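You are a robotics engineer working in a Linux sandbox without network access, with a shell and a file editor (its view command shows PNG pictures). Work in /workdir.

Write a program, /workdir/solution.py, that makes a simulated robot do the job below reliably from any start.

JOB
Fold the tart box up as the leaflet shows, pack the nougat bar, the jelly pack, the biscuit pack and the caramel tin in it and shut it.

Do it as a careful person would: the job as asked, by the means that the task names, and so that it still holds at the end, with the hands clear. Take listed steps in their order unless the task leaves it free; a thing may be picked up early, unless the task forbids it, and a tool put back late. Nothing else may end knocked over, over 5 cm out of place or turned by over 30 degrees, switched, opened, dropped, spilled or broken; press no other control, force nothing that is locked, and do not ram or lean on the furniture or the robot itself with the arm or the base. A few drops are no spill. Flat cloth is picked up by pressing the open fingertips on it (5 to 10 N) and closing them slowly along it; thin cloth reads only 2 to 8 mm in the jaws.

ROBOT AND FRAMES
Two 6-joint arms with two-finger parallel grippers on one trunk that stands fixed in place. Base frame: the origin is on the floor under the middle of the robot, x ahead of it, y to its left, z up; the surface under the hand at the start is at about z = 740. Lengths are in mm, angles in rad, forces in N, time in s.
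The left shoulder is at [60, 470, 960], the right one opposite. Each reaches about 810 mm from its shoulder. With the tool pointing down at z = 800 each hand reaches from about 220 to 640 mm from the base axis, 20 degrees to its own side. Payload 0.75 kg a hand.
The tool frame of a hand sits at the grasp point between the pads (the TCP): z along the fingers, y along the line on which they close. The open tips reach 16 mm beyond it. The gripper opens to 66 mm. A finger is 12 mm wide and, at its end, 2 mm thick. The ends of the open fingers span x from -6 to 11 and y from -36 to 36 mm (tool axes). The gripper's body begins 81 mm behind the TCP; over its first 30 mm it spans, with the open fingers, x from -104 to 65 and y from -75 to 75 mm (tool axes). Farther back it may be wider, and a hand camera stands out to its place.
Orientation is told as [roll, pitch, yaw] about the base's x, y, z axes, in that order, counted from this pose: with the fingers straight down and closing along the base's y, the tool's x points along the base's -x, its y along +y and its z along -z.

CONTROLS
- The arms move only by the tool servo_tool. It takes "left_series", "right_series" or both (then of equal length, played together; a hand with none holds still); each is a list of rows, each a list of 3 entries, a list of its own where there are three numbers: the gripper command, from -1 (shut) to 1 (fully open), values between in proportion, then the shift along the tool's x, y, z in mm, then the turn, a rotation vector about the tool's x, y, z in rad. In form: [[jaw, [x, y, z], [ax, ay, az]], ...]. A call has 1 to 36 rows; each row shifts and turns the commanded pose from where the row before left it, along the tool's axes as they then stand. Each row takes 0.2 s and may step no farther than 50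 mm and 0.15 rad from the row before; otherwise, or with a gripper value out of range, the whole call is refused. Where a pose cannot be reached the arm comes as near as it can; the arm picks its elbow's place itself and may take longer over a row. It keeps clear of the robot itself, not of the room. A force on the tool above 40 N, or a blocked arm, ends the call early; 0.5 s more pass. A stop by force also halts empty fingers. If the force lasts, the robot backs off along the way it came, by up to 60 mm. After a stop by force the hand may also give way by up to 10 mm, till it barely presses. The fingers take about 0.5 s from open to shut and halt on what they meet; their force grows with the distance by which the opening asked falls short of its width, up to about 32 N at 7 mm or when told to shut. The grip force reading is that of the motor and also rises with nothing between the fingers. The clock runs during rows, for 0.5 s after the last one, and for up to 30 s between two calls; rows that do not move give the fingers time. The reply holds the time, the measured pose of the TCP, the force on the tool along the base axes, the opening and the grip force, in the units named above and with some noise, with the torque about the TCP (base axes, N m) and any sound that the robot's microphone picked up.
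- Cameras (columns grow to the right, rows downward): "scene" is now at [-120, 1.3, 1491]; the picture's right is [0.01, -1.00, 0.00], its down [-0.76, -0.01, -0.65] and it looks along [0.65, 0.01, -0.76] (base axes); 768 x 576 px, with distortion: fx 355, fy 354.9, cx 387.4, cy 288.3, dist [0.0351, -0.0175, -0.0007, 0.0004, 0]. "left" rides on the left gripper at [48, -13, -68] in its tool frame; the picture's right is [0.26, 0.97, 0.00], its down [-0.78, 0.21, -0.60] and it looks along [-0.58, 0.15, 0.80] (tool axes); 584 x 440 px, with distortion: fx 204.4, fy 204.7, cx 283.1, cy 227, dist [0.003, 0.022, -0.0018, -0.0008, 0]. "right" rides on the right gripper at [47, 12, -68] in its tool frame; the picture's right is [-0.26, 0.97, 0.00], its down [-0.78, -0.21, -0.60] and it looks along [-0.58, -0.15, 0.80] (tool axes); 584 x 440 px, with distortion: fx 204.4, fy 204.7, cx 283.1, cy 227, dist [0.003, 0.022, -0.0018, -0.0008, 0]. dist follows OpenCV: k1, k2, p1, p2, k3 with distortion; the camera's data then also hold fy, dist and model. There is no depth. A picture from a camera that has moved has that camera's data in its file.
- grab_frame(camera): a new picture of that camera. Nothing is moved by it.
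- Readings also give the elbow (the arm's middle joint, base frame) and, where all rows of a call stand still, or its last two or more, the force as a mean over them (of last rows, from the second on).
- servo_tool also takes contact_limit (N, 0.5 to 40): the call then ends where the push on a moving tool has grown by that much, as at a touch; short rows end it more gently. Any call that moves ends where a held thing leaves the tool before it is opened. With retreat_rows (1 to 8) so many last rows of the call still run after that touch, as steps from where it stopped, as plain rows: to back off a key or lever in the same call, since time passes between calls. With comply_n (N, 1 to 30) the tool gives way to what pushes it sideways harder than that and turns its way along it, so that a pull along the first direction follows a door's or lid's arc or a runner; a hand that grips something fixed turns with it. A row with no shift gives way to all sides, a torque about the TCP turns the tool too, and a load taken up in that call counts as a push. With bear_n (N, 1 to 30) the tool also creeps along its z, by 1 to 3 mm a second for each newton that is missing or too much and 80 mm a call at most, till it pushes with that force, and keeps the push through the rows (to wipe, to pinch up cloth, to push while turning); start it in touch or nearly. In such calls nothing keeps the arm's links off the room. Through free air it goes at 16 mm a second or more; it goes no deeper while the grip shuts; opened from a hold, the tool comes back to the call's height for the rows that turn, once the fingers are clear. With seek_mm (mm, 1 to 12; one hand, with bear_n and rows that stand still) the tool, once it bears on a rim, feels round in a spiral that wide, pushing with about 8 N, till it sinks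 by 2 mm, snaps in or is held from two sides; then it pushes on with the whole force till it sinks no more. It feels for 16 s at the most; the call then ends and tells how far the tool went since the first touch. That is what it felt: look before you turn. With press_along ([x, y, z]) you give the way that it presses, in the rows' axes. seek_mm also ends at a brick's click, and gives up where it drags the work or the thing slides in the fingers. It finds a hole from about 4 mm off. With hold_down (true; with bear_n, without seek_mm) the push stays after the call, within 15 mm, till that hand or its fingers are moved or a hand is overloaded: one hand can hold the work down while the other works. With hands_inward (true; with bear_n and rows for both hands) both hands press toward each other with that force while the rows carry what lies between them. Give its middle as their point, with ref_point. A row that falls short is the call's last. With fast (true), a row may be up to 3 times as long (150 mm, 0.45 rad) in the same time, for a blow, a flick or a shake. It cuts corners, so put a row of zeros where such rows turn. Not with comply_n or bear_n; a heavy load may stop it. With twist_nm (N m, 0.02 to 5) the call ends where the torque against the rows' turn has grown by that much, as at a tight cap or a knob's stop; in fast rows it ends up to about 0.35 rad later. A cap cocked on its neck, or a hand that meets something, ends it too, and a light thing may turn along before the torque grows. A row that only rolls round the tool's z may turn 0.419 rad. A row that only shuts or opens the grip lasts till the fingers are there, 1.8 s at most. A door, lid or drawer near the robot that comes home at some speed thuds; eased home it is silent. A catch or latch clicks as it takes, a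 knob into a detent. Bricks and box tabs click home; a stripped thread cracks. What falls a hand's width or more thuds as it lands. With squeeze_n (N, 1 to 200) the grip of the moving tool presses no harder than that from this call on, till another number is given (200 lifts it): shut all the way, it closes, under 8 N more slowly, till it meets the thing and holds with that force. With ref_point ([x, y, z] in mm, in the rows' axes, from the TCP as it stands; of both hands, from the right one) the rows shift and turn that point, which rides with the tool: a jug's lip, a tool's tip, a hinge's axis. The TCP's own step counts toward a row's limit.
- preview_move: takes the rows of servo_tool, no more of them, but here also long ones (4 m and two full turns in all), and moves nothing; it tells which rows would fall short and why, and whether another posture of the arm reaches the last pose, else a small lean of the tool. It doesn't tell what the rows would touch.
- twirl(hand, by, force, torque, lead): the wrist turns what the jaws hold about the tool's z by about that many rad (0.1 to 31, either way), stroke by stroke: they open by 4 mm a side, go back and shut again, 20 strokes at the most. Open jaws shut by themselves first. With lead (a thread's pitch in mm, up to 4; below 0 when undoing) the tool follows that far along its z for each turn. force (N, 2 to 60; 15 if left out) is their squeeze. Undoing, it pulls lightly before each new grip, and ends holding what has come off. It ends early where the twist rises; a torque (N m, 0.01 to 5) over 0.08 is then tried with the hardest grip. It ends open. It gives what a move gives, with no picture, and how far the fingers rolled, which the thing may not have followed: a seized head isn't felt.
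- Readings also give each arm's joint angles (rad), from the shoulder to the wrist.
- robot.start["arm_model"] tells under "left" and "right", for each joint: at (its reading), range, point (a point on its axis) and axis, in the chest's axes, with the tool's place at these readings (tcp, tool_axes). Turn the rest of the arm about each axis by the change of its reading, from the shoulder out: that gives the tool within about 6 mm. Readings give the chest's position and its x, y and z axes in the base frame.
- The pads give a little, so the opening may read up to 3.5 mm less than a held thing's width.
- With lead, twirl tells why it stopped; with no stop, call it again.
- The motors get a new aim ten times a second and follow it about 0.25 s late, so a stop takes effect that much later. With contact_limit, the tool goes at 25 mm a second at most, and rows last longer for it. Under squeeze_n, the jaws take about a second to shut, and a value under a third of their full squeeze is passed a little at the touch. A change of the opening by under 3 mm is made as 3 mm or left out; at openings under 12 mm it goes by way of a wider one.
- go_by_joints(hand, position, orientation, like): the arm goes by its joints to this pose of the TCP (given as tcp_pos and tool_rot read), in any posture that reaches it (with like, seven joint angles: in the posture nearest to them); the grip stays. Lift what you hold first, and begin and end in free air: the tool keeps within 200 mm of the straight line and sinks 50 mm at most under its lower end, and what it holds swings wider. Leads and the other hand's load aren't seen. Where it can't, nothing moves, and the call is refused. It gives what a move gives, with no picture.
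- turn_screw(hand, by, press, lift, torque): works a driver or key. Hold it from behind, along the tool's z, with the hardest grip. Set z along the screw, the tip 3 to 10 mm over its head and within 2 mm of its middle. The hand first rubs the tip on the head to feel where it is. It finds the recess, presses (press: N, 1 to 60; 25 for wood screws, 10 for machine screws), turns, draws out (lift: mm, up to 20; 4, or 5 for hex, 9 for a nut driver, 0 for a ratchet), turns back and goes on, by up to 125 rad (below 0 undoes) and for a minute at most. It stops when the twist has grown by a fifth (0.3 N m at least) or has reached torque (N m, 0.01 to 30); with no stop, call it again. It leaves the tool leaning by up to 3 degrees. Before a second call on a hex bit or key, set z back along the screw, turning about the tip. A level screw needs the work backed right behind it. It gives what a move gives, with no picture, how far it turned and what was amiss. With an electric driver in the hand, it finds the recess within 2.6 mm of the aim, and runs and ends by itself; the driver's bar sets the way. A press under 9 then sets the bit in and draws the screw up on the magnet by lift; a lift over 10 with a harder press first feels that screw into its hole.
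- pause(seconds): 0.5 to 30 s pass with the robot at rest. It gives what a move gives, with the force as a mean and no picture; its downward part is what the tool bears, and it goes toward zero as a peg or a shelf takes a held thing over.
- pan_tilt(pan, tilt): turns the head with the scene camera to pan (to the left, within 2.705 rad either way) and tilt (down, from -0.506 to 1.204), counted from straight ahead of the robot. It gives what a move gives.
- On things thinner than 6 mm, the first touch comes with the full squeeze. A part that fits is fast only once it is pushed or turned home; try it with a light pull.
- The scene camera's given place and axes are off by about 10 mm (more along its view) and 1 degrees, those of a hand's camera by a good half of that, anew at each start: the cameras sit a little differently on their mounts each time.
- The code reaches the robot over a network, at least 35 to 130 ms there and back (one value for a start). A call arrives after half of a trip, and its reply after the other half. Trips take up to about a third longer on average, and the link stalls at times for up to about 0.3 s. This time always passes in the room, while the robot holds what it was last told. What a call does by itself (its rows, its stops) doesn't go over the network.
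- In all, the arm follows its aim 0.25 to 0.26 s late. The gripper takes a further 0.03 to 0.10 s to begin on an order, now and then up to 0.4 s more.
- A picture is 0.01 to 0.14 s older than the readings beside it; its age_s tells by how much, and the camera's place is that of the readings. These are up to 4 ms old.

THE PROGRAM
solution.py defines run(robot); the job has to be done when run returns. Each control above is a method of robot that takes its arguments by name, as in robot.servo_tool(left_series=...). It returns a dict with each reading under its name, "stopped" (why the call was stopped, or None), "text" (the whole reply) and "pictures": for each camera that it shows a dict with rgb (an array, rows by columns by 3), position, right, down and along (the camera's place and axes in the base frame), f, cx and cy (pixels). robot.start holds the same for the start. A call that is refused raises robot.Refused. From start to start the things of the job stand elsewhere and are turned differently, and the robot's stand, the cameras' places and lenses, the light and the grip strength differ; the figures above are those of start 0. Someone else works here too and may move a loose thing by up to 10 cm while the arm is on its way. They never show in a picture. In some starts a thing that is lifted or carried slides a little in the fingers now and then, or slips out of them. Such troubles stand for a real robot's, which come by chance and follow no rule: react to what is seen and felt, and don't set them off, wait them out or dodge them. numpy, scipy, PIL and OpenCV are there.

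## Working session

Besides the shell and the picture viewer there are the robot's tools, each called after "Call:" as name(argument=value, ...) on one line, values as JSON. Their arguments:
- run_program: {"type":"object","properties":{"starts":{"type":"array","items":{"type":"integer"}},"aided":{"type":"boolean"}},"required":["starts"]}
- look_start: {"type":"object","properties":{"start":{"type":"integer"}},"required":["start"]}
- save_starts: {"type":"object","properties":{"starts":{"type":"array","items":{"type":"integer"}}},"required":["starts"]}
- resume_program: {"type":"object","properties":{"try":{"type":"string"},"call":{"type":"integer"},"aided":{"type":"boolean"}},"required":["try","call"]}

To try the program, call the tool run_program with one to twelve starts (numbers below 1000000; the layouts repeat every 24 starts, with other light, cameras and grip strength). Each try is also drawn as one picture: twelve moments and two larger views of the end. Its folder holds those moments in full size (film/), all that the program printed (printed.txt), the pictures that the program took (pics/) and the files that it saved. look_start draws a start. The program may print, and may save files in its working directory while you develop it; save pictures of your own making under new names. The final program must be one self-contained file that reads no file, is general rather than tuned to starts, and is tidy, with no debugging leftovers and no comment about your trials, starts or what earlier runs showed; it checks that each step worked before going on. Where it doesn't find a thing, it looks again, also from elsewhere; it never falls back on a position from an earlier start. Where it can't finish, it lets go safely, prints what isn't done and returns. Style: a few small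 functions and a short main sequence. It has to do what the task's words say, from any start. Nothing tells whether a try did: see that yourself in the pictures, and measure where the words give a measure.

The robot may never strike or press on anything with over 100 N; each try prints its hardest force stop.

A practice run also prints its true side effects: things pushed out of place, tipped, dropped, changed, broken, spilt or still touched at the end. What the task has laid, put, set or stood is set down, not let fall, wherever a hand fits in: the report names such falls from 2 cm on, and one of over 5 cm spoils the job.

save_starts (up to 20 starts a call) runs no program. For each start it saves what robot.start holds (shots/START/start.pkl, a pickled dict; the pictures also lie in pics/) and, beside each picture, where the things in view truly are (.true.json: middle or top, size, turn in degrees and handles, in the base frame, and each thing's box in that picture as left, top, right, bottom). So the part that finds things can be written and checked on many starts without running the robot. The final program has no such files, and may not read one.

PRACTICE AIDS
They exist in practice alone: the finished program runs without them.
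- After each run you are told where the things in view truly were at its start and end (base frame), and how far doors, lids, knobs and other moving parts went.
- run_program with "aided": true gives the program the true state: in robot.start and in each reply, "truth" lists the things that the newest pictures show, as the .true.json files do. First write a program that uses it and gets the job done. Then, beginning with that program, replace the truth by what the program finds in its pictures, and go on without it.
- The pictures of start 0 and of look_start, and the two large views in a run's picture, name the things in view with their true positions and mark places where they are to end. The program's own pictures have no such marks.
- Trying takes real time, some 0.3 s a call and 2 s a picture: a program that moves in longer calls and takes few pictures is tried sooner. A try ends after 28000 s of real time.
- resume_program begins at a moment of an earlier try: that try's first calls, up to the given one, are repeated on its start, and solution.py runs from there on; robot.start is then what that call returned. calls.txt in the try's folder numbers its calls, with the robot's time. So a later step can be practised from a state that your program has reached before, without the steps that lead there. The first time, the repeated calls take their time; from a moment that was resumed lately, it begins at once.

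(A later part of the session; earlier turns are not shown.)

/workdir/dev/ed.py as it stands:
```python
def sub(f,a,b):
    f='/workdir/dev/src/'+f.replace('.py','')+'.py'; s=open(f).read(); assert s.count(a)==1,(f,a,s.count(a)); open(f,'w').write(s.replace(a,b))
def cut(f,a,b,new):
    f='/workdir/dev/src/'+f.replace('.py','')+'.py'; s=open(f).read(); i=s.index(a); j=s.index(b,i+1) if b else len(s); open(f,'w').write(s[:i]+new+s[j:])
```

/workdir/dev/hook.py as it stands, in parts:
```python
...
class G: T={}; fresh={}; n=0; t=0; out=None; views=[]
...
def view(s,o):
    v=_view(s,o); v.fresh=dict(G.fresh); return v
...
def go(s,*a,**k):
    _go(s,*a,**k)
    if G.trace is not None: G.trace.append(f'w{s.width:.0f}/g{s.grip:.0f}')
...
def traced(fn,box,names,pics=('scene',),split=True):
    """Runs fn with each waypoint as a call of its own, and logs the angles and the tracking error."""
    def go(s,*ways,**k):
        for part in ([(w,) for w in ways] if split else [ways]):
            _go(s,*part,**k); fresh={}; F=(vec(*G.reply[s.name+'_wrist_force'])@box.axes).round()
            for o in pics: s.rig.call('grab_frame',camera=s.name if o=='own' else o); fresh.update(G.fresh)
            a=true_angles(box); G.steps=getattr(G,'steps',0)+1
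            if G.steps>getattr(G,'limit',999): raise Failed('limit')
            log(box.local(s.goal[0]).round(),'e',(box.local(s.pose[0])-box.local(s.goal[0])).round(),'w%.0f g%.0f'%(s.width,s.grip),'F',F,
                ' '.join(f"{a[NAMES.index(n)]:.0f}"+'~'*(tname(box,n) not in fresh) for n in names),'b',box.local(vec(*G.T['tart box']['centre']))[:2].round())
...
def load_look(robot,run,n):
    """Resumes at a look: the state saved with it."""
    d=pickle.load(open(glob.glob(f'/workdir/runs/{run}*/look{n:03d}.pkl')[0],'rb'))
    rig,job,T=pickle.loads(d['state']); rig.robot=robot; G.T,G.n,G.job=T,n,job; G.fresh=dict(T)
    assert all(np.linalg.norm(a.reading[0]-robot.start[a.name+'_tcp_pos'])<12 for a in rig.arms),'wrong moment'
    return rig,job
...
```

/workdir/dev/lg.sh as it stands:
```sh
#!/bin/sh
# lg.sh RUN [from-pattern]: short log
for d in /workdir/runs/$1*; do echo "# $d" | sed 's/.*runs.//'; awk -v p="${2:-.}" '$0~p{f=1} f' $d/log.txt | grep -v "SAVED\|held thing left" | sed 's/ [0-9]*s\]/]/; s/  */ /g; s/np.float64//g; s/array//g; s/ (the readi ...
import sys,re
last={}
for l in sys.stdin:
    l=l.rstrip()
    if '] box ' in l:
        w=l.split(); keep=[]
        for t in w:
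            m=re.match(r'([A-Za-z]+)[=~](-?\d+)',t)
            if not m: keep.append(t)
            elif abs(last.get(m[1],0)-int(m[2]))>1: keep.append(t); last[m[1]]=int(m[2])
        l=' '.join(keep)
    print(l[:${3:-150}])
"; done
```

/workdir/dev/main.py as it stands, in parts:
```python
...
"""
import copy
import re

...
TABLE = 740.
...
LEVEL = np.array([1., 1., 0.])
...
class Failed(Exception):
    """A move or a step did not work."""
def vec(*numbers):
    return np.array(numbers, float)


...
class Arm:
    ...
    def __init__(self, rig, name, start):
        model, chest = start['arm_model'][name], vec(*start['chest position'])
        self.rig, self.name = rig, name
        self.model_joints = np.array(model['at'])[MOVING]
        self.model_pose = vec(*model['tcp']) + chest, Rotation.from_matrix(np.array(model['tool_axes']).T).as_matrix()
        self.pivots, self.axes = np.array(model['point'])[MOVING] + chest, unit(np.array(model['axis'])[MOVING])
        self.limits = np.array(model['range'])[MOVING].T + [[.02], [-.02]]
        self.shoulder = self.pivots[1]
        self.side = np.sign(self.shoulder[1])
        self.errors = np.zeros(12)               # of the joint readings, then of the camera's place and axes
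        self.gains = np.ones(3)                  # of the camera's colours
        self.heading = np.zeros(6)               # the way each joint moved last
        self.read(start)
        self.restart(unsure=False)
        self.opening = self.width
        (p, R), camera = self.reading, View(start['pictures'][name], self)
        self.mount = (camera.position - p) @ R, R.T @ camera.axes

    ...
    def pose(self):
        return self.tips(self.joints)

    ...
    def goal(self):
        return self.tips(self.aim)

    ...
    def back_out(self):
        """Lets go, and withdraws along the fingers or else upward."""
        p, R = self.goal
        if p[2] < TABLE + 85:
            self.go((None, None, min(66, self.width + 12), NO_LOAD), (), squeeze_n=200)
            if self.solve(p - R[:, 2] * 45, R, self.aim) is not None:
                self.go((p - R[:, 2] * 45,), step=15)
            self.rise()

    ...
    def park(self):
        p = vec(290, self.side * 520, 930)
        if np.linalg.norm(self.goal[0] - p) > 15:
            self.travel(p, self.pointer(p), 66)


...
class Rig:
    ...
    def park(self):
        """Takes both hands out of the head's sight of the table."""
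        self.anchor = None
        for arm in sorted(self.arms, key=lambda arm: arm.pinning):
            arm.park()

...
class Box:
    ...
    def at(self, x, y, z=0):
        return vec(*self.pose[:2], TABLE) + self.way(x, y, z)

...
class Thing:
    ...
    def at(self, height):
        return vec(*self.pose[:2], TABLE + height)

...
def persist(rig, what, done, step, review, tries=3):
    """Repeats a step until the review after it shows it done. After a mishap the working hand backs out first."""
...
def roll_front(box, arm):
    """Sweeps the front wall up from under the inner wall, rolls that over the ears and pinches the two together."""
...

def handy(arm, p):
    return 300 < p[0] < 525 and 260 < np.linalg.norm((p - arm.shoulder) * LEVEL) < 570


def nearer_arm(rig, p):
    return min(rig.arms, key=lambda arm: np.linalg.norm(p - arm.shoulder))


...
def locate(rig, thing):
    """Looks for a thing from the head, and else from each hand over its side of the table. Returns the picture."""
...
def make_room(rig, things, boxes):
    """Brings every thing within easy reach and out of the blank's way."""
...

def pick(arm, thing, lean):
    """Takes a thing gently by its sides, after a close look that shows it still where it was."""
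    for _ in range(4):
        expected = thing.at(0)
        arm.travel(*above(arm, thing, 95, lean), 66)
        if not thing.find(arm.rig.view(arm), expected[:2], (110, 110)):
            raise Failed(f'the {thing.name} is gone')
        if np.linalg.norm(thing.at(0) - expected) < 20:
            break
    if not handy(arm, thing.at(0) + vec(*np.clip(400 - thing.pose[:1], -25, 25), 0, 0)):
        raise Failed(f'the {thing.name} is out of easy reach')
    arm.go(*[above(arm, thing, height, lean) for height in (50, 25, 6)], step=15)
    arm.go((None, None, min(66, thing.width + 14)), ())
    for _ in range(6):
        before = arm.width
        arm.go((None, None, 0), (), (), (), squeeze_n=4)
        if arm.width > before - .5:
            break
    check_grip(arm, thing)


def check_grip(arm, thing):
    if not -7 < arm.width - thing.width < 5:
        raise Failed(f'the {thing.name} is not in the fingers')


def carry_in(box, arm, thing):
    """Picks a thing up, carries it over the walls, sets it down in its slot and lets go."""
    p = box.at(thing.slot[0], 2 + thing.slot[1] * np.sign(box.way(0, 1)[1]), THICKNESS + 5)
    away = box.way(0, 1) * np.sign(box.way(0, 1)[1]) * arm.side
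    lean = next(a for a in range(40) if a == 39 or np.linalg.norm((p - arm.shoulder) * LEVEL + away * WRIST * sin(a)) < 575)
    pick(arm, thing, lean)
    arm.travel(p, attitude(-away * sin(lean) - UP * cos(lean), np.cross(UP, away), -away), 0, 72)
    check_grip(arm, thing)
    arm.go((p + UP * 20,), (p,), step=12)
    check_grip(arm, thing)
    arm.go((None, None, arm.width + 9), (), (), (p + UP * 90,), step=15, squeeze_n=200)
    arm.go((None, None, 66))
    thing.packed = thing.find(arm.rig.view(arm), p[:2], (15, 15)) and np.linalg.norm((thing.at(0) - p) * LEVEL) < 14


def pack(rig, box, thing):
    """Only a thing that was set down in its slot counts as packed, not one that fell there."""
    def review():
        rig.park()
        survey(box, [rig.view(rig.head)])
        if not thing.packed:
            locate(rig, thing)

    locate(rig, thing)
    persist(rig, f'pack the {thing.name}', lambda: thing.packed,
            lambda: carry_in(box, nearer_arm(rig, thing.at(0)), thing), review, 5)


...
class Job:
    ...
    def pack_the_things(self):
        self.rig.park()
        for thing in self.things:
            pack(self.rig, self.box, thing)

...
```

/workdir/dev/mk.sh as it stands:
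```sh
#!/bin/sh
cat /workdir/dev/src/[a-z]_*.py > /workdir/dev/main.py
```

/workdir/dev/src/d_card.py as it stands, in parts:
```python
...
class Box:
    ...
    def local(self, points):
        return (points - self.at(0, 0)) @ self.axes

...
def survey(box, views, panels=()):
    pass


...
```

Call:
run_program(starts=[2,3,5,7], aided=true)

```text
start 2: the program ran to its end; ended at 1244 s after 648 calls; force stops 0; side effects: none; picture: runs/105_start2/film.png
truly, at the start (base frame, mm): tart box middle [452.0, 146.0, 741.0], turned 163.0 degrees; nougat bar middle [346.0, 442.0, 749.0], turned -114.0 degrees; tart box inside top [451.0, 144.0, 743.0], turned 163.0 degrees; jelly pack middle [517.0, 403.0, 749.0], turned 106.0 degrees; biscuit pack middle [440.0, -291.0, 749.0], turned -106.0 degrees; caramel tin middle [543.0, -436.0, 749.0], turned 107.0 degrees; tart box lid middle [386.0, -74.0, 741.0], turned to 0.0 degrees (shut 90.0, open 0.0); tart box right lid wing middle [287.0, -47.0, 741.0], turned to 0.0 degrees (shut 90.0, open 0.0); tart box lid flap middle [355.0, -176.0, 741.0], turned to 0.0 degrees (shut 90.0, open 0.0); tart box wall top middle [494.0, 286.0, 741.0], turned to -0.0 degrees (shut 90.0, open 0.0); tart box inner wall middle [502.0, 313.0, 741.0], turned to 0.0 degrees (shut 90.0, open 0.0); tart box front wall middle [485.0, 258.0, 741.0], turned to -0.0 degrees (shut 90.0, open 0.0); tart box right front ear middle [378.0, 291.0, 741.0], turned to -0.0 degrees (shut 90.0, open 0.0); tart box left lid wing middle [482.0, -106.0, 741.0], turned to 0.0 degrees (shut 90.0, open 0.0); tart box back wall middle [418.0, 34.0, 741.0], turned to -0.0 degrees (shut 90.0, open 0.0); tart box right back ear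 middle [311.0, 66.0, 741.0], turned to 0.0 degrees (shut 90.0, open 0.0)
truly, at the end (base frame, mm): tart box wall top middle [417.0, 172.0, 792.0], turned to 92.8 degrees (shut 90.0, open 0.0); tart box front wall middle [417.0, 175.0, 767.0], turned to 89.5 degrees (shut 90.0, open 0.0); tart box inner wall middle [417.0, 168.0, 767.0], turned to 86.4 degrees (shut 90.0, open 0.0); tart box lid flap middle [417.0, 163.0, 773.0], turned to 87.6 degrees (shut 90.0, open 0.0)
truly, parts that move: tart box lid turns from 90 (shut) to 0 (open) degrees: 0 at the start, -3.8 to 92 on the way, 92 at the end; tart box right lid wing turns from 90 (shut) to 0 (open) degrees: 0 at the start, 0 to 153.3 on the way, 90.9 at the end; tart box lid flap turns from 90 (shut) to 0 (open) degrees: 0 at the start, 0 to 144.5 on the way, 87.6 at the end; tart box wall top turns from 90 (shut) to 0 (open) degrees: -0 at the start, -0.6 to 96.6 on the way, 92.8 at the end; tart box inner wall turns from 90 (shut) to 0 (open) degrees: 0 at the start, 0 to 110.1 on the way, 86.4 at the end; tart box front wall turns from 90 (shut) to 0 (open) degrees: -0 at the start, -0.1 to 90.5 on the way, 89.5 at the end; tart box right front ear turns from 90 (shut) to 0 (open) degrees: -0 at the start, -40.4 to 147 on the way, 89.6 at the end; tart box left lid wing turns from 90 (shut) to 0 (open) degrees: 0 at the start, 0 to 155 on the way, 91.4 at the end

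start 3: the program ran to its end; ended at 1267 s after 653 calls; force stops 0; side effects: none; picture: runs/105_start3/film.png
truly, at the start (base frame, mm): tart box middle [469.0, -102.0, 741.0], turned 23.0 degrees; nougat bar middle [428.0, 348.0, 749.0], turned -46.0 degrees; tart box inside top [469.0, -101.0, 743.0], turned 23.0 degrees; jelly pack middle [639.0, 118.0, 749.0], turned 105.0 degrees; biscuit pack middle [348.0, -394.0, 749.0], turned 114.0 degrees; caramel tin middle [661.0, -319.0, 749.0], turned -85.0 degrees; tart box lid middle [381.0, 109.0, 741.0], turned to 0.0 degrees (shut 90.0, open 0.0); tart box left lid wing middle [285.0, 73.0, 741.0], turned to 0.0 degrees (shut 90.0, open 0.0); tart box lid flap middle [339.0, 208.0, 741.0], turned to 0.0 degrees (shut 90.0, open 0.0); tart box back wall middle [424.0, 6.0, 741.0], turned to -0.0 degrees (shut 90.0, open 0.0); tart box right lid wing middle [474.0, 152.0, 741.0], turned to 0.0 degrees (shut 90.0, open 0.0); tart box left back ear middle [321.0, -38.0, 741.0], turned to 0.0 degrees (shut 90.0, open 0.0); tart box left front ear middle [412.0, -254.0, 741.0], turned to -0.0 degrees (shut 90.0, open 0.0); tart box left side middle [366.0, -146.0, 741.0], turned to 0.0 degrees (shut 90.0, open 0.0); tart box right back ear middle [528.0, 49.0, 741.0], turned to 0.0 degrees (shut 90.0, open 0.0); tart box front wall middle [515.0, -210.0, 741.0], turned to -0.0 degrees (shut 90.0, open 0.0)
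truly, at the end (base frame, mm): tart box wall top middle [419.0, -174.0, 793.0], turned to 88.7 degrees (shut 90.0, open 0.0); tart box front wall middle [419.0, -178.0, 767.0], turned to 89.4 degrees (shut 90.0, open 0.0); tart box inner wall middle [419.0, -171.0, 768.0], turned to 90.5 degrees (shut 90.0, open 0.0)
truly, parts that move: tart box lid turns from 90 (shut) to 0 (open) degrees: 0 at the start, -3.7 to 91.7 on the way, 91.5 at the end; tart box left lid wing turns from 90 (shut) to 0 (open) degrees: 0 at the start, 0 to 152.7 on the way, 90.8 at the end; tart box lid flap turns from 90 (shut) to 0 (open) degrees: 0 at the start, 0 to 148.4 on the way, 88 at the end; tart box back wall turns from 90 (shut) to 0 (open) degrees: -0 at the start, -0.1 to 90.5 on the way, 87.5 at the end; tart box right lid wing turns from 90 (shut) to 0 (open) degrees: 0 at the start, 0 to 161.3 on the way, 95.2 at the end; tart box left back ear turns from 90 (shut) to 0 (open) degrees: 0 at the start, -28.9 to 153.2 on the way, 89.8 at the end; tart box left front ear turns from 90 (shut) to 0 (open) degrees: -0 at the start, -28.9 to 147.1 on the way, 89.6 at the end; tart box left side turns from 90 (shut) to 0 (open) degrees: 0 at the start, 0 to 147 on the way, 89.5 at the end

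start 5: the program ran to its end; ended at 1013 s after 533 calls; force stops 0; side effects: none; picture: runs/105_start5/film.png
truly, at the start (base frame, mm): tart box middle [444.0, 1.0, 741.0], turned -166.0 degrees; nougat bar middle [320.0, 274.0, 749.0], turned -121.0 degrees; tart box inside top [444.0, 0.0, 743.0], turned -166.0 degrees; jelly pack middle [499.0, 262.0, 749.0], turned 6.0 degrees; biscuit pack middle [505.0, -462.0, 749.0], turned -2.0 degrees; caramel tin middle [343.0, -436.0, 749.0], turned 125.0 degrees; tart box right front ear middle [306.0, 88.0, 741.0], turned to -0.0 degrees (shut 90.0, open 0.0); tart box front wall middle [415.0, 115.0, 741.0], turned to -0.0 degrees (shut 90.0, open 0.0); tart box wall top middle [408.0, 143.0, 741.0], turned to -0.0 degrees (shut 90.0, open 0.0); tart box right side middle [335.0, -26.0, 741.0], turned to 0.0 degrees (shut 90.0, open 0.0); tart box inner wall middle [401.0, 171.0, 741.0], turned to 0.0 degrees (shut 90.0, open 0.0); tart box left front ear middle [524.0, 142.0, 741.0], turned to -0.0 degrees (shut 90.0, open 0.0); tart box right lid wing middle [401.0, -249.0, 741.0], turned to 0.0 degrees (shut 90.0, open 0.0); tart box right back ear middle [363.0, -139.0, 741.0], turned to 0.0 degrees (shut 90.0, open 0.0); tart box left side middle [552.0, 28.0, 741.0], turned to 0.0 degrees (shut 90.0, open 0.0); tart box back wall middle [472.0, -113.0, 741.0], turned to -0.0 degrees (shut 90.0, open 0.0)
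truly, at the end (base frame, mm): tart box middle [411.0, 87.0, 741.0], turned -178.0 degrees; nougat bar middle [422.0, 123.0, 752.0], turned -88.0 degrees; tart box inside top [411.0, 85.0, 743.0], turned -178.0 degrees; jelly pack middle [368.0, 124.0, 752.0], turned -85.0 degrees; biscuit pack middle [372.0, 42.0, 752.0], turned 92.0 degrees; caramel tin middle [447.0, 32.0, 752.0], turned -151.0 degrees; tart box lid flap middle [420.0, -234.0, 762.0], turned to 76.4 degrees (shut 90.0, open 0.0); tart box wall top middle [408.0, 175.0, 793.0], turned to 84.5 degrees (shut 90.0, open 0.0); tart box front wall middle [408.0, 178.0, 767.0], turned to 89.5 degrees (shut 90.0, open 0.0); tart box inner wall middle [408.0, 171.0, 768.0], turned to 94.7 degrees (shut 90.0, open 0.0); tart box right lid wing middle [336.0, -148.0, 761.0], turned to 92.0 degrees (shut 90.0, open 0.0); tart box lid middle [417.0, -143.0, 741.0], turned to -0.0 degrees (shut 90.0, open 0.0)
truly, parts that move: tart box right front ear turns from 90 (shut) to 0 (open) degrees: -0 at the start, -44.8 to 146.8 on the way, 89.6 at the end; tart box front wall turns from 90 (shut) to 0 (open) degrees: -0 at the start, -0.1 to 90.5 on the way, 89.5 at the end; tart box wall top turns from 90 (shut) to 0 (open) degrees: -0 at the start, -0.7 to 84.5 on the way, 84.5 at the end; tart box right side turns from 90 (shut) to 0 (open) degrees: 0 at the start, 0 to 150.8 on the way, 88.8 at the end; tart box inner wall turns from 90 (shut) to 0 (open) degrees: 0 at the start, 0 to 109 on the way, 94.7 at the end; tart box left front ear turns from 90 (shut) to 0 (open) degrees: -0 at the start, -75.7 to 154.4 on the way, 89.6 at the end; tart box right lid wing turns from 90 (shut) to 0 (open) degrees: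 0 at the start, 0 to 154.7 on the way, 92 at the end; tart box right back ear turns from 90 (shut) to 0 (open) degrees: 0 at the start, -44.8 to 152.6 on the way, 90.3 at the end
FAILED 6 Failed('could not pack the caramel tin')

start 7: the program ran to its end; ended at 732 s after 383 calls; force stops 1, the hardest at 40 N; side effects: none; picture: runs/105_start7/film.png
truly, at the start (base frame, mm): tart box middle [447.0, -69.0, 741.0], turned 164.0 degrees; nougat bar middle [514.0, 347.0, 749.0], turned -58.0 degrees; tart box inside top [446.0, -70.0, 743.0], turned 164.0 degrees; jelly pack middle [620.0, 321.0, 749.0], turned -109.0 degrees; biscuit pack middle [566.0, -494.0, 749.0], turned -79.0 degrees; caramel tin middle [367.0, -515.0, 749.0], turned 131.0 degrees; tart box right front ear middle [372.0, 76.0, 741.0], turned to -0.0 degrees (shut 90.0, open 0.0); tart box right side middle [339.0, -37.0, 741.0], turned to -0.0 degrees (shut 90.0, open 0.0); tart box front wall middle [480.0, 44.0, 741.0], turned to -0.0 degrees (shut 90.0, open 0.0); tart box wall top middle [488.0, 72.0, 741.0], turned to -0.0 degrees (shut 90.0, open 0.0); tart box inner wall middle [496.0, 99.0, 741.0], turned to -0.0 degrees (shut 90.0, open 0.0); tart box back wall middle [414.0, -181.0, 741.0], turned to -0.0 degrees (shut 90.0, open 0.0); tart box lid middle [383.0, -289.0, 741.0], turned to 0.0 degrees (shut 90.0, open 0.0); tart box right back ear middle [307.0, -149.0, 741.0], turned to 0.0 degrees (shut 90.0, open 0.0); tart box right lid wing middle [284.0, -263.0, 741.0], turned to 0.0 degrees (shut 90.0, open 0.0); tart box left back ear middle [522.0, -212.0, 741.0], turned to 0.0 degrees (shut 90.0, open 0.0)
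truly, at the end (base frame, mm): tart box middle [404.0, 32.0, 742.0], turned -175.0 degrees; nougat bar middle [493.0, 371.0, 749.0], turned -56.0 degrees; tart box inside top [404.0, 30.0, 743.0], turned -175.0 degrees; jelly pack middle [488.0, 508.0, 749.0], turned -89.0 degrees; biscuit pack middle [486.0, -519.0, 749.0], turned -82.0 degrees; caramel tin middle [367.0, -515.0, 749.0], turned 131.0 degrees; tart box inner wall middle [391.0, 176.0, 784.0], turned to 41.9 degrees (shut 90.0, open 0.0); tart box front wall middle [393.0, 148.0, 748.0], turned to 14.1 degrees (shut 90.0, open 0.0); tart box right front ear middle [338.0, 116.0, 768.0], turned to 87.8 degrees (shut 90.0, open 0.0); tart box left front ear middle [453.0, 126.0, 767.0], turned to 88.5 degrees (shut 90.0, open 0.0); tart box wall top middle [391.0, 175.0, 757.0], turned to 35.5 degrees (shut 90.0, open 0.0); tart box left side middle [490.0, 39.0, 767.0], turned to 90.2 degrees (shut 90.0, open 0.0); tart box right side middle [317.0, 24.0, 767.0], turned to 88.9 degrees (shut 90.0, open 0.0); tart box left back ear middle [469.0, -50.0, 767.0], turned to 92.5 degrees (shut 90.0, open 0.0); tart box right back ear middle [353.0, -62.0, 768.0], turned to 88.9 degrees (shut 90.0, open 0.0); tart box back wall middle [414.0, -85.0, 742.0], turned to -0.1 degrees (shut 90.0, open 0.0)
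truly, parts that move: tart box right front ear turns from 90 (shut) to 0 (open) degrees: -0 at the start, -37.8 to 149.7 on the way, 87.8 at the end; tart box right side turns from 90 (shut) to 0 (open) degrees: -0 at the start, -0 to 149.1 on the way, 88.9 at the end; tart box front wall turns from 90 (shut) to 0 (open) degrees: -0 at the start, -0.1 to 90.5 on the way, 14.1 at the end; tart box wall top turns from 90 (shut) to 0 (open) degrees: -0 at the start, -1.1 to 70.7 on the way, 35.5 at the end; tart box inner wall turns from 90 (shut) to 0 (open) degrees: -0 at the start, -0 to 109.6 on the way, 41.9 at the end; tart box back wall turns from 90 (shut) to 0 (open) degrees: -0 at the start, -0.1 to 0.2 on the way, -0.1 at the end; tart box lid turns from 90 (shut) to 0 (open) degrees: 0 at the start, 0 to 0.1 on the way, -0 at the end; tart box right back ear turns from 90 (shut) to 0 (open) degrees: 0 at the start, -37.8 to 151.3 on the way, 88.9 at the end
FAILED 4 Failed('stopped in row 3 (left hand): the arm was blocked; the commanded pose is now the measured one')
```

```bash
cd /workdir; sh dev/lg.sh 105 . 140 | grep -E "^#|PRINT|FAILED|!!|press|==" | cut -c1-170
```

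```text
[0] == find_the_blank
[33] == lay_out_the_work
[134] == fold_the_sides_up
[238] press near side 150 9 11/-60,24 12/-60,24
[250] press far side 150 7 12/59,25 14/59,24
[253] == fold_the_ears_in
[301] == roll_the_front_wall
[339] !! ['heard: click, click']
[356] == fold_the_wings_and_the_flap_up
[404] press near wing 154 5 4/-59,20 6/-60,18
[447] press far wing 154 4 0/69,31 4/59,19
[484] == pack_the_things
[547] == shut_the_lid
[594] PRINT Trying again to shut the lid: could not lift the lid
[0] == find_the_blank
[33] == lay_out_the_work
[146] == fold_the_sides_up
[249] press near side 150 11 13/-58,25 14/-57,25
[261] press far side 150 7 11/59,27 14/57,25
[264] == fold_the_ears_in
[312] == roll_the_front_wall
[357] !! ['heard: click, click']
[361] == fold_the_wings_and_the_flap_up
[409] press near wing 154 5 4/-61,19 5/-62,17
[452] press far wing 154 4 0/66,29 4/57,17
[489] == pack_the_things
[552] == shut_the_lid
[599] PRINT Trying again to shut the lid: could not lift the lid
[0] == find_the_blank
[33] == lay_out_the_work
[104] == fold_the_sides_up
[194] press near side 150 8 15/-60,25 18/-61,23
[207] press far side 150 8 15/58,26 17/57,25
[210] == fold_the_ears_in
[258] == roll_the_front_wall
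[303] !! ['heard: click, click']
[307] == fold_the_wings_and_the_flap_up
[354] press near wing 154 4 0/-61,23 4/-60,17
[397] press far wing 154 4 0/70,31 4/61,18
[434] == pack_the_things
[503] PRINT Trying again to pack the caramel tin: the caramel tin is out of easy reach
[511] PRINT Trying again to pack the caramel tin: the caramel tin is out of easy reach
[519] PRINT Trying again to pack the caramel tin: the caramel tin is out of easy reach
[527] PRINT Trying again to pack the caramel tin: the caramel tin is out of easy reach
[533] FAILED Failed('could not pack the caramel tin') ['pack_the_things:1256', 'pack:1163', 'persist:717']
[0] == find_the_blank
[31] == lay_out_the_work
[132] == fold_the_sides_up
[234] press near side 150 8 15/-60,25 17/-60,24
[246] press far side 150 7 12/59,27 15/58,25
[249] == fold_the_ears_in
[297] == roll_the_front_wall
[345] !! ['stopped in row 15 (left hand): the force on the tool passed its limit at 40 N
[345] PRINT Trying again to roll the front wall over and click its tabs home: stopped in row 15 (left hand): the force on the tool passed it
[383] !! ['stopped in row 3 (left hand): the arm was blocked; the commanded pose is now the measured one']
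[383] FAILED Failed('stopped in row 3 (left hand): the arm was blocked; the commanded pose is now the measured one') ['roll_the_front_wall:1
```

```bash
cd /workdir; sh dev/lg.sh 105_start7 "roll_the_front" 170; sh dev/lg.sh 105_start2 "shut_the_lid" 130; sh dev/lg.sh 105_start5 "pack_the" 150 | tail -22 | head -14
```

```text
105_start7
[297] == roll_the_front_wall
[301] pin -22.0 [ 1. 6. 22.] [ 2. -0. 0.]
[304] box 396,83 -175 ns=78 nfe=89 nbe=90 fs=78 ffe=89 fbe=93
[313] stroke 0 p0 w54/g7 w54/g10 w54/g12 w53/g11 w52/g6
[317] box 396,82 -175 iw=8
[326] box 396,82 -175 ns=89 fs=88
[340] box 396,83 -176 fw=51 wt=40 iw=63
[345] !! ['stopped in row 15 (left hand): the force on the tool passed its limit at 40 N
[345] PRINT Trying again to roll the front wall over and click its tabs home: stopped in row 15 (left hand): the force on the tool passed its limit at 40 N
[350] e left [ 1. -0. 0.]
[352] box 397,83 -175 iw=61 fs=90
[353] e left [ 1. -2. 1.]
[369] e left [ 1. -1. -1.]
[371] box 403,22 -175 fw=14 iw=43
[372] e left [ 2. -2. 0.]
[383] !! ['stopped in row 3 (left hand): the arm was blocked; the commanded pose is now the measured one']
[383] FAILED Failed('stopped in row 3 (left hand): the arm was blocked; the commanded pose is now the measured one') ['roll_the_front_wall:1240', 'persist:715', '<lambda>
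105_start2
[547] == shut_the_lid
[550] box 413,83 178 fw=90 wt=93 iw=86 flap=77 ns=90 nfe~90 nbe=89 nw~91 fs=91 ffe~90 fbe=92 fW~92
[552] pin -23.0 [ 6. -5. 29.] [ 2. 1. -0.]
[555] box 413,83 178
[558] [ -0. 319. 25.] e [-2. 0. -1.] w2 g23 F [-3. 3. 8.] -0~ 0 81 91 92 b [-2. 3.]
[560] [ -0. 229. 196.] e [ 0. 4. -0.] w2 g23 F [-6. 12. -2.] -0~ 15 55 91 92 b [-2. 3.]
[563] [ -0. 308. 76.] e [-1. -1. 2.] w2 g23 F [ 6. -7. -2.] -0~ 0 79 91 92 b [-2. 2.]
[565] [ -0. 304. 132.] e [-1. -0. 1.] w50 g0 F [-1. -0. -4.] -0~ -1 78 91 92 b [-2. 2.]
[568] box 413,84 178
[571] [ -0. 319. 25.] e [-2. -3. -1.] w2 g22 F [ 2. -2. 2.] -0~ -3 74 91 92 b [-3. 4.]
[573] [ -0. 229. 196.] e [-1. 1. -1.] w2 g23 F [-8. 10. -4.] -0~ 9 52 91 92 b [-2. 5.]
[576] [ -0. 308. 76.] e [-0. -1. 2.] w2 g23 F [ 7. -8. -2.] -0~ 0 75 91 92 b [-2. 5.]
[578] [ -0. 304. 132.] e [-0. -0. 2.] w50 g0 F [-1. 0. -4.] -0~ -1 75 91 92 b [-2. 5.]
[581] box 413,82 178 flap=75
[584] [ -0. 320. 25.] e [ 2. -3. 3.] w0 g18 F [-6. 5. 2.] -0~ -4 95 91 92 b [-2. 3.]
[586] [ -0. 230. 196.] e [-0. 1. -1.] w0 g18 F [-7. 8. -3.] -0~ -1 78 91 92 b [-2. 3.]
[589] [ -0. 309. 76.] e [-0. -0. 2.] w0 g18 F [ 8. -6. -2.] -0~ -1 78 91 92 b [-2. 3.]
[591] [ -0. 308. 132.] e [ 3. -0. 1.] w50 g0 F [-1. 0. -4.] -0~ -2 72 91 92 b [-2. 3.]
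[594] box 413,82 178 lid=-2 flap=72
[594] PRINT Trying again to shut the lid: could not lift the lid
[601] box 412,82 178 bw=10
[604] pin -23.0 [ 7. -7. 26.] [-0. -1. -0.]
[607] box 412,82 178
[610] [ 0. 297. 14.] e [ 8. 11. -2.] w0 g18 F [-6. 19. 6.] 10~ -3 80 91 92 b [ 0. -1.]
[612] [ -0. 95. 206.] e [ 1. 2. -2.] w0 g18 F [-7. 8. -2.] 10~ 12 78 91 92 b [ 0. -1.]
[614] [ -0. -1. 106.] e [-4. 0. -2.] w0 g18 F [-7. 9. 3.] 90 60 78 91 92 b [ 0. -1.]
[616] [ 0. 76. 56.] e [-5. -1. -0.] w66 g0 F [ 7. -7. -2.] 90 59 78 91 92~ b [ 0. -1.]
[618] [-0. 74. 58.] e [-4. 0. -3.] w60 g1 F [-7. 7. 5.] 90 61 78 91 92~ b [ 0. -1.]
[620] box 414,86 179 bw=90 lid=61 flap=78
[622] [ -0. -134. 86.] e [2. 3. 2.] w5 g0 F [ 7. 3. -3.] 90 61 78 91 92 b [-1. 2.]
[624] [ -0. -134. 191.] e [0. 1. 1.] w5 g0 F [ 0. 1. -4.] 90 61 78 91 92 b [-1. 2.]
[626] [ -0. -76. 113.] e [1. 2. 0.] w66 g0 F [2. 1. 3.] 90 63 78 91 92 b [-1. 2.]
[628] [ -0. -50. 106.] e [ 2. -1. 1.] w35 g0 F [-8. -8. 1.] 85 72 103 91 92 b [-1. 3.]
[630] [ 0. -59. 71.] e [ 2. -0. 3.] w35 g1 F [ 2. -0. 4.] 87 82 101 91 91 b [-1. 6.]
[632] [ 0. -76. 73.] e [2. 2. 4.] w66 g0 F [-6. -5. 1.] 89 80 94 91 91 b [-1. 6.]
[634] [ -0. -77. 47.] e [-2. -3. -4.] w66 g0 F [1. 1. 4.] 90 91 89 91 91 b [-1. 6.]
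[637] [ -0. -87. 107.] e [2. 2. 2.] w66 g0 F [ 0. 1. -5.] 88 92 88 91 91 b [-1. 6.]
[640] box 415,83 179 bw=88 lid=92 flap=88 fbe=90
[647] box 415,83 179
[501] find caramel tin left 0.33 [449. 22. 0.] true (([ 448.7, 24.8, -151.8]), 752.0, 0)
[503] find caramel tin left 0.48 [451.5 23. 0. ] true (([ 448.7, 24.8, -151.8]), 752.0, 0)
[503] PRINT Trying again to pack the caramel tin: the caramel tin is out of easy reach
[505] box 411,87 -178
[506] find caramel tin scene 0.17 None true (([ 448.7, 24.8, -151.8]), 752.0, 0)
[509] find caramel tin left 0.35 [449. 21. 0.] true (([ 448.7, 24.8, -151.8]), 752.0, 0)
[511] find caramel tin left 0.54 [451. 23.5 0. ] true (([ 448.7, 24.8, -151.8]), 752.0, 0)
[511] PRINT Trying again to pack the caramel tin: the caramel tin is out of easy reach
[513] box 411,87 -178
[514] find caramel tin scene 0.17 None true (([ 448.7, 24.8, -151.8]), 752.0, 0)
[517] find caramel tin left 0.35 [449. 22. 0.] true (([ 448.7, 24.8, -151.8]), 752.0, 0)
[519] find caramel tin left 0.50 [450. 21.5 0. ] true (([ 448.7, 24.8, -151.8]), 752.0, 0)
[519] PRINT Trying again to pack the caramel tin: the caramel tin is out of easy reach
[521] box 411,87 -178
```

```bash
cd /workdir; for s in 2 3 5; do sh dev/lg.sh 105_start$s "roll_the_front" 170 | sed -n '1p;6,11p' | grep -v "==\|pin"; done; sh dev/lg.sh 105_start7 "lay_out" 100 | grep "box\|blank" | head -24 | cut -c1-40 | tr '\n' ';'; cd dev; python3 - <<'E'
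from ed import *
sub('h_pack','''    if not handy(arm, thing.at(0) + vec(*np.clip(400 - thing.pose[:1], -25, 25), 0, 0)):
        raise Failed(f'the {thing.name} is out of easy reach')
''','')
sub('h_pack','* LEVEL) < 14','* LEVEL) < 20')
cut('h_pack','def pack(',None,'''def put_down(arm):
    """Lowers whatever the fingers still hold until it rests on something."""
    if arm.grip > 2 and arm.width > 15 and arm.goal[0][2] > TABLE + 15:
        with contextlib.suppress(Failed):
            arm.go((vec(*arm.goal[0][:2], TABLE + 8), None, 0), contact_limit=10)


def pack(rig, box, thing, things):
    """Only a thing that was set down in its slot counts as packed, not one that fell there."""
    def step():
        if abs(box.local(thing.at(0))[:2]).max() > 85 and not handy(nearer_arm(rig, thing.at(0)), thing.at(0), 25):
            make_room(rig, [other for other in things if not other.packed], [box])
        carry_in(box, nearer_arm(rig, thing.at(0)), thing)

    def review():
        rig.park()
        survey(box, [rig.view(rig.head)])
        if not thing.packed:
            locate(rig, thing)

    locate(rig, thing)
    persist(rig, f'pack the {thing.name}', lambda: thing.packed, step, review, 6)


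''')
sub('h_pack','''def handy(arm, p):
    return 300 < p[0] < 525 and 260 < np.linalg.norm((p - arm.shoulder) * LEVEL) < 570''','''def handy(arm, p, margin=0):
    return 300 - margin < p[0] < 525 + margin and 260 - margin < np.linalg.norm((p - arm.shoulder) * LEVEL) < 570 + margin''')
cut('h_pack','def put_down(','def pack(','')
sub('b_arm' if False else 'b_arm','''        p, R = self.goal
        if p[2] < TABLE + 85:
            self.go((None, None, min(66''','''        if self.carrying and self.width > 15:
            with contextlib.suppress(Failed):
                self.go((vec(*self.goal[0][:2], TABLE + 8), None, 0), contact_limit=10)
        (p, R), self.carrying = self.goal, False
        if p[2] < TABLE + 85:
            self.go((None, None, min(66''')
sub('b_arm','"""Lets go, and withdraws along the fingers or else upward."""','"""Sets down what it carries, lets go, and withdraws along the fingers or else upward."""')
sub('b_arm',"        self.opening = self.width\n","        self.opening, self.carrying = self.width, False\n")
sub('h_pack','''    pick(arm, thing, lean)
''','''    pick(arm, thing, lean)
    arm.carrying = True
''')
sub('h_pack','''    check_grip(arm, thing)
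    arm.go((None, None, arm.width + 9)''','''    check_grip(arm, thing)
    arm.carrying = False
    arm.go((None, None, arm.width + 9)''')
sub('a_base','import copy\n','import contextlib\nimport copy\n')
sub('z_main','pack(self.rig, self.box, thing)','pack(self.rig, self.box, thing, self.things)')
E
sh mk.sh; echo "Arm.carrying=False" >> hook.py; cd ..; cat > solution.py <<'E'
import sys; sys.path.insert(0,'/workdir/dev')
from hook import *
main.survey=truth_survey
def run(robot):
    rig,job=load_look(robot,'105_start7',326); box=job.box
    traced(lambda:roll_front(box,job.front),box,['front wall','wall top','inner wall','near side','far side'],pics=('scene','own'),split=False)
E
python3 -c "import solution; print('ok')"
```

```text
105_start2
[321] box 414,82 178 iw=11
[330] box 414,82 178 ns=90 fs=92
[339] !! ['heard: click, click']
[344] box 414,82 178 fw=90 wt=80 iw=99 nfe=90 ffe=90
[350] box 413,83 179
[356] box 413,83 179 wt=93 iw=86
105_start3
[332] box 423,-82 3 iw=8
[341] box 423,-82 3 ns=88 fs=88
[355] box 423,-82 3 fw=90 wt=74 iw=105 nfe=90 ffe=90
[357] !! ['heard: click, click']
[361] box 423,-82 3 wt=89 iw=90
105_start5
[278] box 415,88 -178 iw=8
[287] box 414,87 -177 ns=90 fs=88
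[301] box 414,87 -178 fw=90 wt=72 iw=107 nfe=90
[303] !! ['heard: click, click']
[307] box 414,87 -178 wt=84 iw=95
[83] blank [441.3 104.1 263.2];[91] blank [421.5 87.6 267.9];[137] box 421,83 178;[150] box 422,82 178 ns~19;[160] box 422,82 177 ns~34;[171] box 422,82 178 ns~70;[183] box 415,82 180 fs~5;[196] box 402,82 -176 fs~19;[206] box 396,82 -175 fs~30;[217] box 397,81 -175 fs~70;[224] box 397,81 -175;[237] box 397,81 -175 ns=89 nfe=-18 nbe=;[249] box 397,81 -175 fs=94 ffe=-38 fbe=;[258] box 397,81 -175 ns=74 fs=82 ffe=-3;[266] box 397,81 -175 ffe=89;[274] box 397,81 -175 ns=79 nfe=89;[281] box 397,81 -175;[289] box 397,81 -175 fs=78 fbe=93;[297] box 397,81 -175 nbe=90;[304] box 396,83 -175;[317] box 396,82 -175 iw=8;[326] box 396,82 -175 ns=89 fs=88;[340] box 396,83 -176 fw=51 wt=40 iw=63;[352] box 397,83 -175 iw=61 fs=90;ok
```

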